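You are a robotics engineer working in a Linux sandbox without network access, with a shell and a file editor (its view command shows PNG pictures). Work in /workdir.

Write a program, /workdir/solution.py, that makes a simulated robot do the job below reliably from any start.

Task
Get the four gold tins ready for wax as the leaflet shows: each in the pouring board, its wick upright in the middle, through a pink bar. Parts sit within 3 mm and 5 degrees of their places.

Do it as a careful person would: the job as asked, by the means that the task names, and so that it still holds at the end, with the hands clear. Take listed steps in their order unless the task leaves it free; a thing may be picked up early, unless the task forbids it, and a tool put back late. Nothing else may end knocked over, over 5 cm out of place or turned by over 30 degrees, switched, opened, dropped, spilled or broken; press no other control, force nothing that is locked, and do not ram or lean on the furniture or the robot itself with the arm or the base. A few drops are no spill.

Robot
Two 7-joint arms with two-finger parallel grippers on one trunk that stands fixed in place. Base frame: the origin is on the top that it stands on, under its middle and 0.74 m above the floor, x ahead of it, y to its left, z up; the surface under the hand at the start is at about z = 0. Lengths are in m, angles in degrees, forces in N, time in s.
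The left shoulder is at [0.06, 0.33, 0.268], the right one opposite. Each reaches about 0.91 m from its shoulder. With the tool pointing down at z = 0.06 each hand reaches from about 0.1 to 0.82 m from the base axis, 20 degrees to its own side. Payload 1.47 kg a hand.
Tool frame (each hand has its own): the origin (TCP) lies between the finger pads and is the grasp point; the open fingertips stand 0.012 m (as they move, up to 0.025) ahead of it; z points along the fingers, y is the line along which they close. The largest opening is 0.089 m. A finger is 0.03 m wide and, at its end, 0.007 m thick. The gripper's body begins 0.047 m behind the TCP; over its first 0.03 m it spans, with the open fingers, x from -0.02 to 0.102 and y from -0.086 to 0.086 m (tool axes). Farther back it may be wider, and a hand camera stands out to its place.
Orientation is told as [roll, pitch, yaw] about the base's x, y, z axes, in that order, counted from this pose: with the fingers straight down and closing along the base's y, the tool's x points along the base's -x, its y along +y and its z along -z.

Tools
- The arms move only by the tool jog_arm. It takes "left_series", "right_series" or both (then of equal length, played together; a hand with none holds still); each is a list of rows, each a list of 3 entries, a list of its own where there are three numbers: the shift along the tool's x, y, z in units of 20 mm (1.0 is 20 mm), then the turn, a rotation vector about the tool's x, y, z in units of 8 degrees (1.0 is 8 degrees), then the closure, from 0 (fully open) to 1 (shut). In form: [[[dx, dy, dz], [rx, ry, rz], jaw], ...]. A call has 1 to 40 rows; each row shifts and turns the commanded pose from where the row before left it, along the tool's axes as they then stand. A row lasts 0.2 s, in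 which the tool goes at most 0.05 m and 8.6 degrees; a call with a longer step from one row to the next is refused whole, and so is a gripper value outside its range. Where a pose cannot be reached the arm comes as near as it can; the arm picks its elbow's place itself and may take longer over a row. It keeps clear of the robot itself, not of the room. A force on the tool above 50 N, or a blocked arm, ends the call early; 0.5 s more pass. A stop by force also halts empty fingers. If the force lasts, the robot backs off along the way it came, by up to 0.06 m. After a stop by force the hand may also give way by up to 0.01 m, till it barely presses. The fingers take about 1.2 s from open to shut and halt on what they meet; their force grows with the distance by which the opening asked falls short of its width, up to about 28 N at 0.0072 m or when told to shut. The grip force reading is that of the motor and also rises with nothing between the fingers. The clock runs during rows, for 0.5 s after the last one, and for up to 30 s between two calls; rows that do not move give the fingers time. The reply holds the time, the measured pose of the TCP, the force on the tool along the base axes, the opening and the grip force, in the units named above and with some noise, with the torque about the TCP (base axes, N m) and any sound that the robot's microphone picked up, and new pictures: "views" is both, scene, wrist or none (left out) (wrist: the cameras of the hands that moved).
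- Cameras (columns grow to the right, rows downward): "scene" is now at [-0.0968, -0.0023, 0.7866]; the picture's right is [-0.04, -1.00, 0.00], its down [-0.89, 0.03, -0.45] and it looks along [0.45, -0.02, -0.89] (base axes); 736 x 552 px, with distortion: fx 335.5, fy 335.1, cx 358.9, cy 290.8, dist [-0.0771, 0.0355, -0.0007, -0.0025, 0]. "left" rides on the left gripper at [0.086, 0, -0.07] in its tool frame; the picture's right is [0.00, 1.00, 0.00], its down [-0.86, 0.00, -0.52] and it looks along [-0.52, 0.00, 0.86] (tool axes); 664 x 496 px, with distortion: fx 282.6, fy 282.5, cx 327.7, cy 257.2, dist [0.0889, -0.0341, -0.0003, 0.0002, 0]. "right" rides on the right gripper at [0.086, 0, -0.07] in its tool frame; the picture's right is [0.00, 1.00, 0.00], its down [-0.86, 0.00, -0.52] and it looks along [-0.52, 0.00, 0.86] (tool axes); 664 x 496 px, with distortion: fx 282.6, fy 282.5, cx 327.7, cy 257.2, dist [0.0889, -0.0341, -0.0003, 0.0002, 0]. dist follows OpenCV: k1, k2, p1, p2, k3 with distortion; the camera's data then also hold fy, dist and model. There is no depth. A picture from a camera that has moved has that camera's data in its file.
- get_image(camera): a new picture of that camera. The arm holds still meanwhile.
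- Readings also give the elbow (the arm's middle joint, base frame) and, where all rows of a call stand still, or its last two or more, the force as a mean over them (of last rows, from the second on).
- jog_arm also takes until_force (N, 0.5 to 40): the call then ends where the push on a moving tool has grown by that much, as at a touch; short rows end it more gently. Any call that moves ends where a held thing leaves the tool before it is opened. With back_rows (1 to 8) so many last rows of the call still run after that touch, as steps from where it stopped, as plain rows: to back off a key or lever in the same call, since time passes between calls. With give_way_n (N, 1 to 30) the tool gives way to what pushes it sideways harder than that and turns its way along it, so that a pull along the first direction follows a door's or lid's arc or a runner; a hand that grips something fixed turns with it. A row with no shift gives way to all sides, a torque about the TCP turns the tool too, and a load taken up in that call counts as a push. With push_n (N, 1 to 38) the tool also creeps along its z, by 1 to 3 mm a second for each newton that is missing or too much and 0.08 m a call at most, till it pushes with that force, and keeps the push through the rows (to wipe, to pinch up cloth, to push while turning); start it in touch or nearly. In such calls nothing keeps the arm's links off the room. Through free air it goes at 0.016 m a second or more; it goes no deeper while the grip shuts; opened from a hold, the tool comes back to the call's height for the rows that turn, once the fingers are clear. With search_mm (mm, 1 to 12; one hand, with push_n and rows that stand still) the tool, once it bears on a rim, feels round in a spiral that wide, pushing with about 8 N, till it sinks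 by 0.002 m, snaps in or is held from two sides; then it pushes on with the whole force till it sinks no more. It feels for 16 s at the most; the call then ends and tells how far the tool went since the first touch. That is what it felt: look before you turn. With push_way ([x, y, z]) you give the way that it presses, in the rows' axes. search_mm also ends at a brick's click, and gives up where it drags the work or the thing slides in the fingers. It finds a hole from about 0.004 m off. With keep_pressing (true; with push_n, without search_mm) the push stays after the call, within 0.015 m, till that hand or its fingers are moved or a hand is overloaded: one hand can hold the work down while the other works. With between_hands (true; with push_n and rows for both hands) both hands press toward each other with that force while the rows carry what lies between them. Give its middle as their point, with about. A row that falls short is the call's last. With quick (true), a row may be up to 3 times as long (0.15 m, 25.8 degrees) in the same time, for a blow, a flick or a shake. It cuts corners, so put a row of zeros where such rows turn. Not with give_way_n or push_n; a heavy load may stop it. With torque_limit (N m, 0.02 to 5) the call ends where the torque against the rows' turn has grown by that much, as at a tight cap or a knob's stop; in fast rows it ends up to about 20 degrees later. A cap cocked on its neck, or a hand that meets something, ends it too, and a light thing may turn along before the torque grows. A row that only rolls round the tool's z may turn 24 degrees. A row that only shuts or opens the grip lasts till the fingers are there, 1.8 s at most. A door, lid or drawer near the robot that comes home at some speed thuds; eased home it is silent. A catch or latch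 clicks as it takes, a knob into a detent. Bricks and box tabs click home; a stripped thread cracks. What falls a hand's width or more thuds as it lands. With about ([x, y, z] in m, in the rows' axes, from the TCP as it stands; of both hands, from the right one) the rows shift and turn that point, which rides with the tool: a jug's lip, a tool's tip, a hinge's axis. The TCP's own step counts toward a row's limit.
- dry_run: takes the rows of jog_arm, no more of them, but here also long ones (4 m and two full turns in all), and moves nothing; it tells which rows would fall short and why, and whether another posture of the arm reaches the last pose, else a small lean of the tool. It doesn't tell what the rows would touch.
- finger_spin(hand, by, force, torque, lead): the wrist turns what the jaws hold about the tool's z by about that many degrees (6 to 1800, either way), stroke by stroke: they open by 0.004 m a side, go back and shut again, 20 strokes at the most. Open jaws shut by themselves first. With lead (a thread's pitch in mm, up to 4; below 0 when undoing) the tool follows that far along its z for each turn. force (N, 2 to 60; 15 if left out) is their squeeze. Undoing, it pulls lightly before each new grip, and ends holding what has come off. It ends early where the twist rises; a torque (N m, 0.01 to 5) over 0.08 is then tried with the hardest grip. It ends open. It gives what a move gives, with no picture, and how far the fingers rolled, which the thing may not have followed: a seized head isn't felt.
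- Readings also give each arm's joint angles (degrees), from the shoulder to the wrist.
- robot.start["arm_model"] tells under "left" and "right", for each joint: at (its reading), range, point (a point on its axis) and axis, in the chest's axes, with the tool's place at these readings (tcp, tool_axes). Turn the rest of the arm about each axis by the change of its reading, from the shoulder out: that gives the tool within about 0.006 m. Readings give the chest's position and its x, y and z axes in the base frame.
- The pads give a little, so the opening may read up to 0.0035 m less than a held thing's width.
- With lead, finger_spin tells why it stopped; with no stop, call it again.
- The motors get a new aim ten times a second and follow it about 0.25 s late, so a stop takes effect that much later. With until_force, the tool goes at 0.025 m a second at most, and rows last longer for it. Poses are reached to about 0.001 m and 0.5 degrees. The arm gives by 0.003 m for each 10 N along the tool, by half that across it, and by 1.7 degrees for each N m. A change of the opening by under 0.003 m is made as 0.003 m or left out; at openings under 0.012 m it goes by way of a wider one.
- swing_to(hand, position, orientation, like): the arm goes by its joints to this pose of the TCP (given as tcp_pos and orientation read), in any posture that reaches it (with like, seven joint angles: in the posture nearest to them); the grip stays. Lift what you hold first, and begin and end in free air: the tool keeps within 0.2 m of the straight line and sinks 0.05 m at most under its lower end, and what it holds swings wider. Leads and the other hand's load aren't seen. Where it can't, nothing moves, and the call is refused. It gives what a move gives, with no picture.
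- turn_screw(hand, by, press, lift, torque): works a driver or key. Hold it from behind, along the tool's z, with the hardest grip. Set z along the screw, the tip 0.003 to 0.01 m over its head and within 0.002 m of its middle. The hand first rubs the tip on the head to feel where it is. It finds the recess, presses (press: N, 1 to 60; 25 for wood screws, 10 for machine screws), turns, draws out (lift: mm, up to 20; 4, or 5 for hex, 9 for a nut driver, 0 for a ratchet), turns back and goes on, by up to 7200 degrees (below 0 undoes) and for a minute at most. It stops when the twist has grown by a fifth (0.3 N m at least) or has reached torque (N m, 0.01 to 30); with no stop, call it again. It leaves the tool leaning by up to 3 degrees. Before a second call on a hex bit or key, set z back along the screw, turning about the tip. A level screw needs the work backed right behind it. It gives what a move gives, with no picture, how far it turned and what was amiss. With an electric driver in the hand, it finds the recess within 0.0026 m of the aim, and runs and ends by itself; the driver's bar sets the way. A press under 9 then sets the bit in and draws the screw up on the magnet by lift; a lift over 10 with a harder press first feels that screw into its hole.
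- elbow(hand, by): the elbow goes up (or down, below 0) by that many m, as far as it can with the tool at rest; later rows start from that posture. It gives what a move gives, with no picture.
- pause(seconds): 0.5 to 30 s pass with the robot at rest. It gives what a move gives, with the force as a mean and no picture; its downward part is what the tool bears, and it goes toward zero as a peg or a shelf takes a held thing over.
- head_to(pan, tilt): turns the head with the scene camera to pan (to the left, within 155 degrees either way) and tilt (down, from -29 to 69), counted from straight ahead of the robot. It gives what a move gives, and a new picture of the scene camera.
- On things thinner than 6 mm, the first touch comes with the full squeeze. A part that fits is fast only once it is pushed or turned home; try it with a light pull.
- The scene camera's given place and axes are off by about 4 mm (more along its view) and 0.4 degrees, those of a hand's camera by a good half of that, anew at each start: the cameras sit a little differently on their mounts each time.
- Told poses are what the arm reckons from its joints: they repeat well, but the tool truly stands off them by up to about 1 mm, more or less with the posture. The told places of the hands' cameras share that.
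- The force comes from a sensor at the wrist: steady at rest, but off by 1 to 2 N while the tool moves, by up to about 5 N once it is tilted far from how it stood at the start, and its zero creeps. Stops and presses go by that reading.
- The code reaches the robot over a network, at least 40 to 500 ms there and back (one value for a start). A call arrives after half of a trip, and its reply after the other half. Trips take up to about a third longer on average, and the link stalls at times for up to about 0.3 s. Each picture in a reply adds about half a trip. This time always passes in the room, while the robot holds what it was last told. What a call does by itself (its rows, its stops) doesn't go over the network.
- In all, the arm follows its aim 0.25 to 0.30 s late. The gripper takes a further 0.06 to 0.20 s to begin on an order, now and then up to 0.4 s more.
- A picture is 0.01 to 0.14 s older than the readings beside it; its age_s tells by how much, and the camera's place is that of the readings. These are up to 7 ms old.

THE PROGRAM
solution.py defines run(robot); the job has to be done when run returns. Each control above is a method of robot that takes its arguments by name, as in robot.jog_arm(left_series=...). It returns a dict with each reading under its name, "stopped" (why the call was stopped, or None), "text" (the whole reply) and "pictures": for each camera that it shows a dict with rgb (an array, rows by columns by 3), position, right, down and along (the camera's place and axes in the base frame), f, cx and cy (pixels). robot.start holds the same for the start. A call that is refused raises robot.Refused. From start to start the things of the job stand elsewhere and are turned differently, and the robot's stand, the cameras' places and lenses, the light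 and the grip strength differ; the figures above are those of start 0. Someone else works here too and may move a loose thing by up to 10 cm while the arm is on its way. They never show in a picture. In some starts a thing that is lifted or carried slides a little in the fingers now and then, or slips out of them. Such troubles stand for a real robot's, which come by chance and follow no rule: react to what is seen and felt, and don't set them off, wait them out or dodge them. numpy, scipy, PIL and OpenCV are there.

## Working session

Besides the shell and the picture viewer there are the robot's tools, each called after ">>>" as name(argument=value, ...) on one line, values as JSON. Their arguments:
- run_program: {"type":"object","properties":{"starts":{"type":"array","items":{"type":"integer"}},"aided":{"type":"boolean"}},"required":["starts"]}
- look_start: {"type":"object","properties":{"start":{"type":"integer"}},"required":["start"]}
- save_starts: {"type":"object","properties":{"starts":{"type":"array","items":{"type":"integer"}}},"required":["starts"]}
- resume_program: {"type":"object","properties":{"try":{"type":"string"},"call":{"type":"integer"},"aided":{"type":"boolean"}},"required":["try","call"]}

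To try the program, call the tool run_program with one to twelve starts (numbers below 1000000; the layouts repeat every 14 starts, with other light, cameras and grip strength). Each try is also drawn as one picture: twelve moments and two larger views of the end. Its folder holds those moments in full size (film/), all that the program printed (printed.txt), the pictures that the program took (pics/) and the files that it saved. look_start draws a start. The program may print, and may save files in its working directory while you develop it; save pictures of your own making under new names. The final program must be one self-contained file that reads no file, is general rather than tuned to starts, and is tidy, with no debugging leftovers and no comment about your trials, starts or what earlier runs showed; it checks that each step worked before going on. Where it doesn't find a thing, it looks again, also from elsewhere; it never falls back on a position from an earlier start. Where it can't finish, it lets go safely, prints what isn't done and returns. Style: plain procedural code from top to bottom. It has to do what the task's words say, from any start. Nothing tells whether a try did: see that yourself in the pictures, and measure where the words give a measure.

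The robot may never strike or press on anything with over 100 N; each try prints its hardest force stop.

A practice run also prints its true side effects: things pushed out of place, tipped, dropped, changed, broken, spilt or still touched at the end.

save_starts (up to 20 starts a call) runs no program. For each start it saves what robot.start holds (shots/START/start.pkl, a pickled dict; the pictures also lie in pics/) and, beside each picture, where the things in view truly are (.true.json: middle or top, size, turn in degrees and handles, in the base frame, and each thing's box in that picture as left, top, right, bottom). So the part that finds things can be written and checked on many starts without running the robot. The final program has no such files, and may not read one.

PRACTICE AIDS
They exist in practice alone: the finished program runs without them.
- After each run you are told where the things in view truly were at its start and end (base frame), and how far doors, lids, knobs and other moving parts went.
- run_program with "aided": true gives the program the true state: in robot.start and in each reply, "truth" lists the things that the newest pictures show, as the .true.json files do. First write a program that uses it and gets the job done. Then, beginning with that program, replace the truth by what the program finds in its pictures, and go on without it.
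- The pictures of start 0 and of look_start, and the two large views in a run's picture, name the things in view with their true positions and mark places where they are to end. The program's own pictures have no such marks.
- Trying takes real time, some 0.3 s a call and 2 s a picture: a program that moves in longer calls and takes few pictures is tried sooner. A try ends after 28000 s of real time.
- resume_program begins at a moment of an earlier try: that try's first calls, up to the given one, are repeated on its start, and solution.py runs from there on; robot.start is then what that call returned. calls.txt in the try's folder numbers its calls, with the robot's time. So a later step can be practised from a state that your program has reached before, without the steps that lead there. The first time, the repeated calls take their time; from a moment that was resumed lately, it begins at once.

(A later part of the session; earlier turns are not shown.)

>>> run_program(starts=[53,54,55,56,57,58], aided=false)

```text
start 53: the program ran to its end; ended at 455 s after 282 calls; force stops 0; side effects: none; picture: runs/020_start53/film.png
truly, at the start (base frame, m): pouring board middle [0.272, -0.094, 0.011], turned -96.0 degrees; gold tin middle [0.234, 0.372, 0.026], turned 115.0 degrees; waxed wick middle [0.204, -0.303, 0.043], turned -88.0 degrees; gold tin middle [0.326, 0.319, 0.027], turned -90.0 degrees; waxed wick middle [0.26, -0.301, 0.043], turned -88.0 degrees; wick bar middle [0.263, -0.398, 0.014], turned -88.0 degrees; gold tin middle [0.234, 0.231, 0.027], turned -90.0 degrees; waxed wick middle [0.316, -0.3, 0.043], turned -88.0 degrees; wick bar middle [0.319, -0.397, 0.014], turned -88.0 degrees; gold tin middle [0.385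, 0.227, 0.026], turned 124.0 degrees; waxed wick middle [0.372, -0.298, 0.043], turned -88.0 degrees; wick bar middle [0.384, -0.493, 0.008], turned -90.0 degrees; wick leaflet middle [0.552, -0.082, 0.133], turned -89.0 degrees; kraft card bundle middle [0.6, -0.46, 0.017], turned -88.0 degrees; wick board middle [0.29, -0.362, 0.003], turned -88.0 degrees; tin board middle [0.28, 0.275, 0.003], turned -90.0 degrees
truly, at the end (base frame, m): pouring board middle [0.272, -0.094, 0.011], turned -96.0 degrees; gold tin middle [0.23, -0.041, 0.033], turned -14.0 degrees; waxed wick middle [0.316, -0.147, 0.053], turned -73.0 degrees; wick bar middle [0.316, -0.148, 0.056], turned -97.0 degrees; gold tin middle [0.326, -0.052, 0.033], turned -156.0 degrees; waxed wick middle [0.327, -0.051, 0.053], turned -49.0 degrees; wick bar middle [0.326, -0.052, 0.056], turned -97.0 degrees; gold tin middle [0.316, -0.147, 0.033], turned -123.0 degrees; waxed wick middle [0.231, -0.041, 0.053], turned -31.0 degrees; wick bar middle [0.231, -0.042, 0.056], turned -96.0 degrees; gold tin middle [0.22, -0.137, 0.033], turned 72.0 degrees; waxed wick middle [0.22, -0.136, 0.053], turned -50.0 degrees; wick bar middle [0.219, -0.137, 0.056], turned 84.0 degrees
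 180 SET ASIDE tin None [300.0, 130.0, 0.0]
 206 SEARCH 11 -> 12 pics 28 30 tin None at [300.5, 129.2, 21.4] tilt 0.3
 455 END pics 69 min elbow 0.2731 cpu 35

start 54: the program ran to its end; ended at 449 s after 286 calls; force stops 0; side effects: none; picture: runs/020_start54/film.png
truly, at the start (base frame, m): pouring board middle [0.339, -0.09, 0.011], turned -88.0 degrees; gold tin middle [0.282, 0.396, 0.027], turned -86.0 degrees; waxed wick middle [0.246, -0.253, 0.043], turned -90.0 degrees; wick bar middle [0.166, -0.307, 0.008], turned 141.0 degrees; gold tin middle [0.374, 0.402, 0.027], turned -86.0 degrees; waxed wick middle [0.302, -0.253, 0.043], turned -90.0 degrees; wick bar middle [0.302, -0.35, 0.014], turned -90.0 degrees; gold tin middle [0.288, 0.308, 0.027], turned -86.0 degrees; waxed wick middle [0.358, -0.253, 0.043], turned -90.0 degrees; wick bar middle [0.35, -0.328, 0.014], turned -84.0 degrees; gold tin middle [0.402, 0.263, 0.026], turned -77.0 degrees; waxed wick middle [0.414, -0.253, 0.043], turned -90.0 degrees; wick bar middle [0.472, -0.414, 0.009], turned -147.0 degrees; wick leaflet middle [0.603, -0.025, 0.133], turned -91.0 degrees; wick board middle [0.33, -0.315, 0.003], turned -90.0 degrees; kraft card bundle middle [0.65, -0.41, 0.017], turned -88.0 degrees
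truly, at the end (base frame, m): pouring board middle [0.339, -0.09, 0.011], turned -88.0 degrees; gold tin middle [0.385, -0.04, 0.033], turned -132.0 degrees; waxed wick middle [0.292, -0.14, 0.053], turned -74.0 degrees; wick bar middle [0.389, -0.136, 0.056], turned -88.0 degrees; gold tin middle [0.29, -0.043, 0.033], turned -164.0 degrees; waxed wick middle [0.29, -0.043, 0.053], turned -65.0 degrees; wick bar middle [0.289, -0.042, 0.056], turned -88.0 degrees; gold tin middle [0.292, -0.139, 0.033], turned -144.0 degrees; waxed wick middle [0.385, -0.041, 0.053], turned -50.0 degrees; wick bar middle [0.385, -0.04, 0.056], turned -88.0 degrees; gold tin middle [0.388, -0.136, 0.033], turned -121.0 degrees; waxed wick middle [0.388, -0.135, 0.053], turned -73.0 degrees; wick bar middle [0.292, -0.138, 0.056], turned 92.0 degrees
 117 take tin False 0.078 pic 18
 133 SEARCH 11 -> 12 pics 20 22 tin None at [298.7, 324.8, 28.0] tilt 0.9
 346 MOVE right bar [167.0, -306.5, 9.3] tilt 2 -> 2 cost 26 w 14 lean 30/29
 372 MOVE right bar [474.2, -416.3, 5.1] tilt 92 -> None cost 54 w 71 lean 10/12
 411 SEARCH 11 -> 12 pics 65 67 bar None at [320.6, -350.0, 14.2] tilt 90.7
 411 MOVE right bar [320.6, -350.0, 14.2] tilt 91 -> 3 cost 27 w 71 lean 60/31
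 449 END pics 72 min elbow 0.2429 cpu 38

start 55: the program ran to its end; ended at 410 s after 246 calls; force stops 0; side effects: none; picture: runs/020_start55/film.png
truly, at the start (base frame, m): pouring board middle [0.284, -0.123, 0.011], turned -104.0 degrees; gold tin middle [0.185, 0.379, 0.026], turned 67.0 degrees; waxed wick middle [0.196, -0.303, 0.043], turned -90.0 degrees; gold tin middle [0.318, 0.353, 0.027], turned 163.0 degrees; waxed wick middle [0.252, -0.303, 0.043], turned -90.0 degrees; gold tin middle [0.226, 0.244, 0.027], turned -78.0 degrees; waxed wick middle [0.308, -0.303, 0.043], turned -90.0 degrees; wick bar middle [0.308, -0.4, 0.014], turned -90.0 degrees; gold tin middle [0.374, 0.267, 0.026], turned 9.0 degrees; waxed wick middle [0.364, -0.303, 0.043], turned -90.0 degrees; wick bar middle [0.414, -0.361, 0.011], turned 14.0 degrees; wick leaflet middle [0.529, -0.114, 0.133], turned -89.0 degrees; kraft card bundle middle [0.6, -0.46, 0.017], turned -88.0 degrees; wick board middle [0.28, -0.365, 0.003], turned -90.0 degrees
truly, at the end (base frame, m): pouring board middle [0.284, -0.123, 0.011], turned -104.0 degrees; gold tin middle [0.25, -0.064, 0.033], turned -33.0 degrees; waxed wick middle [0.228, -0.157, 0.053], turned -62.0 degrees; wick bar middle [0.227, -0.157, 0.056], turned -105.0 degrees; gold tin middle [0.343, -0.087, 0.033], turned 87.0 degrees; waxed wick middle [0.25, -0.064, 0.053], turned -45.0 degrees; wick bar middle [0.319, -0.181, 0.056], turned -104.0 degrees; gold tin middle [0.319, -0.181, 0.033], turned -121.0 degrees; waxed wick middle [0.343, -0.087, 0.053], turned -48.0 degrees; wick bar middle [0.249, -0.064, 0.056], turned -104.0 degrees; gold tin middle [0.227, -0.157,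 0.033], turned -47.0 degrees; waxed wick middle [0.319, -0.181, 0.053], turned -60.0 degrees; wick bar middle [0.342, -0.086, 0.056], turned 76.0 degrees; wick board middle [0.28, -0.365, 0.003], turned -90.0 degrees
 294 MOVE right bar [413.0, -361.1, 12.0] tilt 5 -> 0 cost 17 w 17 lean 2/4
 409 END pics 60 min elbow 0.4419 cpu 32

start 56: the program ran to its end; ended at 443 s after 260 calls; force stops 0; side effects: none; picture: runs/020_start56/film.png
truly, at the start (base frame, m): pouring board middle [0.284, -0.129, 0.011], turned -96.0 degrees; gold tin middle [0.239, 0.311, 0.027], turned 89.0 degrees; waxed wick middle [0.196, -0.303, 0.043], turned -90.0 degrees; wick bar middle [0.171, -0.434, 0.011], turned 4.0 degrees; gold tin middle [0.353, 0.343, 0.027], turned -50.0 degrees; waxed wick middle [0.252, -0.303, 0.043], turned -90.0 degrees; wick bar middle [0.252, -0.4, 0.014], turned -90.0 degrees; gold tin middle [0.234, 0.231, 0.027], turned -90.0 degrees; waxed wick middle [0.308, -0.303, 0.043], turned -90.0 degrees; wick bar middle [0.308, -0.4, 0.014], turned -90.0 degrees; gold tin middle [0.381, 0.221, 0.026], turned -100.0 degrees; waxed wick middle [0.364, -0.303, 0.043], turned -90.0 degrees; wick bar middle [0.405, -0.368, 0.011], turned -154.0 degrees; wick leaflet middle [0.526, -0.082, 0.133], turned -93.0 degrees; wick board middle [0.28, -0.365, 0.003], turned -90.0 degrees; kraft card bundle middle [0.6, -0.46, 0.017], turned -88.0 degrees
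truly, at the end (base frame, m): pouring board middle [0.284, -0.129, 0.011], turned -96.0 degrees; gold tin middle [0.337, -0.087, 0.033], turned 36.0 degrees; waxed wick middle [0.232, -0.17, 0.053], turned -73.0 degrees; wick bar middle [0.232, -0.171, 0.056], turned 85.0 degrees; gold tin middle [0.241, -0.075, 0.033], turned -118.0 degrees; waxed wick middle [0.241, -0.076, 0.053], turned -49.0 degrees; wick bar middle [0.327, -0.182, 0.056], turned -96.0 degrees; gold tin middle [0.327, -0.182, 0.033], turned -97.0 degrees; waxed wick middle [0.337, -0.087, 0.053], turned -59.0 degrees; wick bar middle [0.241, -0.075, 0.056], turned -97.0 degrees; gold tin middle [0.231, -0.171, 0.033], turned -138.0 degrees; waxed wick middle [0.327, -0.182, 0.053], turned -68.0 degrees; wick bar middle [0.335, -0.087, 0.056], turned -99.0 degrees; wick board middle [0.28, -0.365, 0.003], turned -90.0 degrees
  72 take tin False 0.078 pic 10
  88 SEARCH 11 -> 12 pics 12 14 tin None at [432.0, 227.7, 21.4] tilt 1.1
 321 MOVE right bar [403.5, -366.3, 9.8] tilt 5 -> 0 cost 16 w 17 lean 0/5
 443 END pics 65 min elbow 0.447 cpu 33

start 57: the program ran to its end; ended at 488 s after 296 calls; force stops 0; side effects: none; picture: runs/020_start57/film.png
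truly, at the start (base frame, m): pouring board middle [0.291, -0.086, 0.011], turned -91.0 degrees; waxed wick middle [0.203, -0.253, 0.043], turned -93.0 degrees; wick bar middle [0.19, -0.322, 0.014], turned -105.0 degrees; gold tin middle [0.363, 0.372, 0.027], turned -151.0 degrees; waxed wick middle [0.259, -0.256, 0.043], turned -93.0 degrees; wick bar middle [0.254, -0.353, 0.014], turned -93.0 degrees; gold tin middle [0.239, 0.282, 0.027], turned -88.0 degrees; waxed wick middle [0.315, -0.259, 0.043], turned -93.0 degrees; wick bar middle [0.313, -0.342, 0.014], turned 119.0 degrees; gold tin middle [0.334, 0.248, 0.027], turned -30.0 degrees; waxed wick middle [0.371, -0.262, 0.043], turned -93.0 degrees; wick bar middle [0.394, -0.401, 0.011], turned -11.0 degrees; wick leaflet middle [0.554, -0.06, 0.133], turned -86.0 degrees; wick board middle [0.283, -0.319, 0.003], turned -93.0 degrees; kraft card bundle middle [0.6, -0.41, 0.017], turned -88.0 degrees
truly, at the end (base frame, m): pouring board middle [0.291, -0.086, 0.011], turned -91.0 degrees; gold tin middle [0.245, -0.037, 0.033], turned -1.0 degrees; waxed wick middle [0.339, -0.134, 0.053], turned -79.0 degrees; wick bar middle [0.244, -0.037, 0.056], turned -91.0 degrees; gold tin middle [0.34, -0.039, 0.033], turned 150.0 degrees; waxed wick middle [0.34, -0.039, 0.053], turned -44.0 degrees; wick bar middle [0.338, -0.135, 0.056], turned -91.0 degrees; gold tin middle [0.244, -0.134, 0.033], turned -154.0 degrees; waxed wick middle [0.245, -0.037, 0.053], turned -51.0 degrees; wick bar middle [0.34, -0.039, 0.056], turned 89.0 degrees; gold tin middle [0.34, -0.134, 0.033], turned -77.0 degrees; waxed wick middle [0.243, -0.134, 0.053], turned -65.0 degrees; wick bar middle [0.243, -0.135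, 0.056], turned 89.0 degrees
 100 take tin False 0.078 pic 15
 104 take tin False 0.078 pic 16
 120 SEARCH 11 -> 12 pics 18 20 tin None at [268.4, 273.0, 26.5] tilt 0.7
 236   stop right stopped in row 6 (right hand): the held thing left the tool [-61.1, -165.0, -10.5] [-0.2, -0.1, 0.2]
 236 bring wick False [-61.1, -165.0, 47.5] 0.0
 258 SEARCH 11 -> 12 pics 37 39 wick None at [264.2, -238.6, 40.3] tilt 0.7
 488 END pics 74 min elbow 0.3679 cpu 37

start 58: the program ran to its end; ended at 408 s after 259 calls; force stops 0; side effects: none; picture: runs/020_start58/film.png
truly, at the start (base frame, m): pouring board middle [0.343, -0.14, 0.011], turned -88.0 degrees; gold tin middle [0.264, 0.371, 0.026], turned 28.0 degrees; waxed wick middle [0.246, -0.303, 0.043], turned -90.0 degrees; wick bar middle [0.241, -0.365, 0.014], turned 148.0 degrees; gold tin middle [0.432, 0.375, 0.025], turned -92.0 degrees; waxed wick middle [0.302, -0.303, 0.043], turned -90.0 degrees; wick bar middle [0.302, -0.4, 0.014], turned -90.0 degrees; gold tin middle [0.272, 0.244, 0.027], turned -11.0 degrees; waxed wick middle [0.358, -0.303, 0.043], turned -90.0 degrees; wick bar middle [0.358, -0.4, 0.014], turned -90.0 degrees; gold tin middle [0.43, 0.196, 0.026], turned 167.0 degrees; waxed wick middle [0.439, -0.312, 0.043], turned -10.0 degrees; wick bar middle [0.431, -0.429, 0.011], turned -34.0 degrees; wick leaflet middle [0.609, -0.104, 0.133], turned -89.0 degrees; wick board middle [0.33, -0.365, 0.003], turned -90.0 degrees; tin board middle [0.33, 0.275, 0.003], turned -90.0 degrees
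truly, at the end (base frame, m): pouring board middle [0.343, -0.14, 0.011], turned -88.0 degrees; gold tin middle [0.39, -0.09, 0.033], turned -42.0 degrees; waxed wick middle [0.393, -0.186, 0.053], turned -48.0 degrees; wick bar middle [0.389, -0.09, 0.056], turned 90.0 degrees; gold tin middle [0.292, -0.093, 0.033], turned -161.0 degrees; waxed wick middle [0.292, -0.093, 0.053], turned -58.0 degrees; wick bar middle [0.393, -0.186, 0.056], turned -89.0 degrees; gold tin middle [0.296, -0.19, 0.033], turned -54.0 degrees; waxed wick middle [0.389, -0.09, 0.053], turned -64.0 degrees; wick bar middle [0.292, -0.092, 0.056], turned -88.0 degrees; gold tin middle [0.393, -0.186, 0.033], turned 127.0 degrees; waxed wick middle [0.296, -0.19, 0.053], turned 41.0 degrees; wick bar middle [0.296, -0.189, 0.056], turned -88.0 degrees
  84 SEARCH 11 -> 12 pics 11 13 wick None at [438.8, -312.8, 45.7] tilt 1.1
 303 MOVE right bar [241.0, -363.8, 14.0] tilt 3 -> 0 cost 16 w 71 lean 20/17
 408 END pics 64 min elbow 0.436 cpu 37
```

```bash
cd /workdir; ls runs/020_start53 | grep -v pkl; grep -n -E "stop|SET|bring|hold moved" runs/020_start53/log.txt | head -30; grep -n -B12 -A12 "take tin False" runs/020_start57/log.txt | head -70
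```

```text
calls.txt
film
film.png
log.txt
pics
printed.txt
solution.py
54:  78   hold moved [0.2, -0.2, 0.2] [-0.2 -0.   0.1] at [315.4, -146.6, 90.2] tilt 0.1
56:  83   stop left stopped in row 13 (left hand): the force on the tool changed by as much as was asked; the commanded pose now l [1.1, -0.2, 3.0] [0.4, 0.0, 0.5]
57:  83 bring tin True [1.1, -0.2, 0.0] 0.0556
72: 105   hold moved [0.5, 0.3, 0.7] [-0.2 -0.4 -0.2] at [218.4, -137.9, 89.1] tilt 0.7
74: 110   stop left stopped in row 13 (left hand): the force on the tool changed by as much as was asked; the commanded pose now l [1.1, -0.1, 3.1] [-0.2, -0.3, 0.7]
75: 110 bring tin True [1.1, -0.1, 0.1] 0.056
90: 132   hold moved [0.8, 0.2, 0.0] [ 0.   0.1 -0.1] at [324.2, -53.4, 89.6] tilt 0.3
92: 137   stop left stopped in row 13 (left hand): the force on the tool changed by as much as was asked; the commanded pose now l [0.3, 0.1, 3.3] [0.0, 0.4, 1.0]
93: 137 bring tin True [0.3, 0.1, 0.3] 0.0553
108: 168   hold moved [3.3, -0.8, -2.7] [0.1 2.1 0.3] at [230.6, -38.8, 94.7] tilt 2.0
110: 173   stop left stopped in row 12 (left hand): the force on the tool changed by as much as was asked; the commanded pose now l [-0.0, 0.1, 13.9] [0.3, 0.4, 0.4]
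112: 175   hold moved [0.1, -0.2, -0.2] [ 0.6 -2.1  1.3] at [229.6, -40.5, 91.5] tilt 2.5
114: 179   stop left stopped in row 12 (left hand): the force on the tool changed by as much as was asked; the commanded pose now l [-0.8, 0.4, 14.7] [0.5, 0.2, -0.3]
115: 180 SET ASIDE tin None [300.0, 130.0, 0.0]
117: 184   hold moved [-2.4, 0.9, 1.6] [-0.4 -6.8 -0.9] at [299.6, 128.3, 39.1] tilt 7.0
118: 187   stop left stopped in row 5 (left hand): the force on the tool changed by as much as was asked; the commanded pose now li [0.2, -0.3, 3.7] [0.2, 0.0, 0.4]
119: 187 bring tin True [0.2, -0.3, 0.7] 0.056
144: 220   hold moved [-0.2, -0.2, -0.8] [ 0.9 -0.8  0. ] at [228.6, -42.8, 91.1] tilt 0.9
146: 225   stop left stopped in row 13 (left hand): the force on the tool changed by as much as was asked; the commanded pose now l [0.3, 0.0, 3.8] [0.2, 0.3, 0.6]
147: 225 bring tin True [0.3, 0.0, 0.8] 0.056
173: 254   hold moved [-0.6, 0.0, -0.7] [-0.  -0.1  0.1] at [325.1, -52.9, 110.7] tilt 0.3
175: 259   stop right stopped in row 13 (right hand): the force on the tool changed by as much as was asked; the commanded pose now  [0.0, -0.1, 1.7] [-0.5, -0.2, 0.8]
176: 259 bring wick True [0.0, -0.1, -1.3] 0.0029
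192: 278   hold moved [-0.7, -0.0, -0.4] [ 0.1 -0.8  0. ] at [230.7, -41.7, 112.0] tilt 0.3
194: 283   stop right stopped in row 13 (right hand): the force on the tool changed by as much as was asked; the commanded pose now  [0.5, 0.3, 2.1] [-0.5, 0.0, 0.8]
195: 283 bring wick True [0.5, 0.3, -0.9] 0.0029
211: 302   hold moved [-0.4, 0.0, -0.5] [ 0.1 -0.3 -0.4] at [315.0, -146.6, 111.1] tilt 0.4
213: 307   stop right stopped in row 13 (right hand): the force on the tool changed by as much as was asked; the commanded pose now  [0.1, 0.0, 2.8] [-0.3, -0.5, 0.9]
214: 307 bring wick True [0.1, 0.0, -0.2] 0.0029
230: 325   hold moved [-0.3, -0.0, -0.3] [ 0.  -0.2  0. ] at [219.8, -135.9, 109.8] tilt 0.2
58-  88   pic 13 left inspect
59-  88   board True at [291.6, -86.0, 10.3] tilt 0.0
60-  88   refit tin True [0.96] seen 1.00 strain 0.2 at [339.9, -134.1, 32.7] tilt 0.3
61-  88   in_place tin 2 True [0.5, -0.8, 0.3] tilt 0.4 twist 45.8
62-  88 inspect tin 2 True known at [339.9, -134.1, 32.7] tilt 0.3 pic 13
63-  88 plan left tin [240.4, 281.4, 6.1] -> 3 cost 5.2 put 1.7 w 0.056/0.078 tilt 10/12 twist 180/187 cpu 0.6
64-  88 MOVE left tin [239.8, 281.4, 27.1] tilt 2 -> 3 cost 5 w 56 lean 10/12
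65-  94   pic 14 left take
66-  94   refit tin True [0.96] seen 1.00 strain 1.1 at [239.1, 282.3, 27.3] tilt 0.5
67-  94 plan left tin [238.9, 282.3, 6.3] -> 3 cost 4.4 put 1.4 w 0.056/0.078 tilt 10/9 twist 179/187 cpu 0.6
68-  99   pic 15 left take
69-  99   refit tin False [0.13] seen 1.00 strain 0.4 at [238.0, 284.2, 28.1] tilt 1.3
70: 100 take tin False 0.078 pic 15
71- 100 plan left tin [238.9, 282.3, 6.3] -> 3 cost 5.4 put 1.4 w 0.056/0.078 tilt 10/10 twist 204/201 cpu 0.6
72- 100 MOVE left tin [239.1, 282.3, 27.3] tilt 0 -> 3 cost 5 w 56 lean 10/10
73- 104   pic 16 left take
74- 104   refit tin False [0.29] seen 1.00 strain 0.6 at [244.2, 281.3, 26.8] tilt 0.4
75: 104 take tin False 0.078 pic 16
76- 108   pic 17 left review
77- 108   board True at [291.2, -86.7, 10.7] tilt 0.0
78- 108   refit tin True [0.97] seen 1.00 strain 0.2 at [339.6, -134.6, 33.4] tilt 0.8
79- 108   in_place tin 2 True [0.9, -0.8, 0.7] tilt 0.8 twist 46.2
80- 112   pic 18 left <genexpr>
81- 116   pic 19 left <genexpr>
82- 120   pic 20 left <genexpr>
83- 120   refit tin True [0.91] seen 0.46 strain 0.2 at [176.2, 417.0, 25.5] tilt 10.9
84- 120   found tin [0.85] score 0.00 seen 1.00 at [268.4, 273.0, 26.5] tilt 0.7
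85- 120   in_place tin 0 False [311.2, 74.6, -6.5] tilt 0.7 twist -86.3
86- 120   in_place tin 1 False [311.2, -21.4, -6.5] tilt 0.7 twist -86.3
87- 120   in_place tin 3 False [407.2, -21.4, -6.5] tilt 0.7 twist -86.3
```

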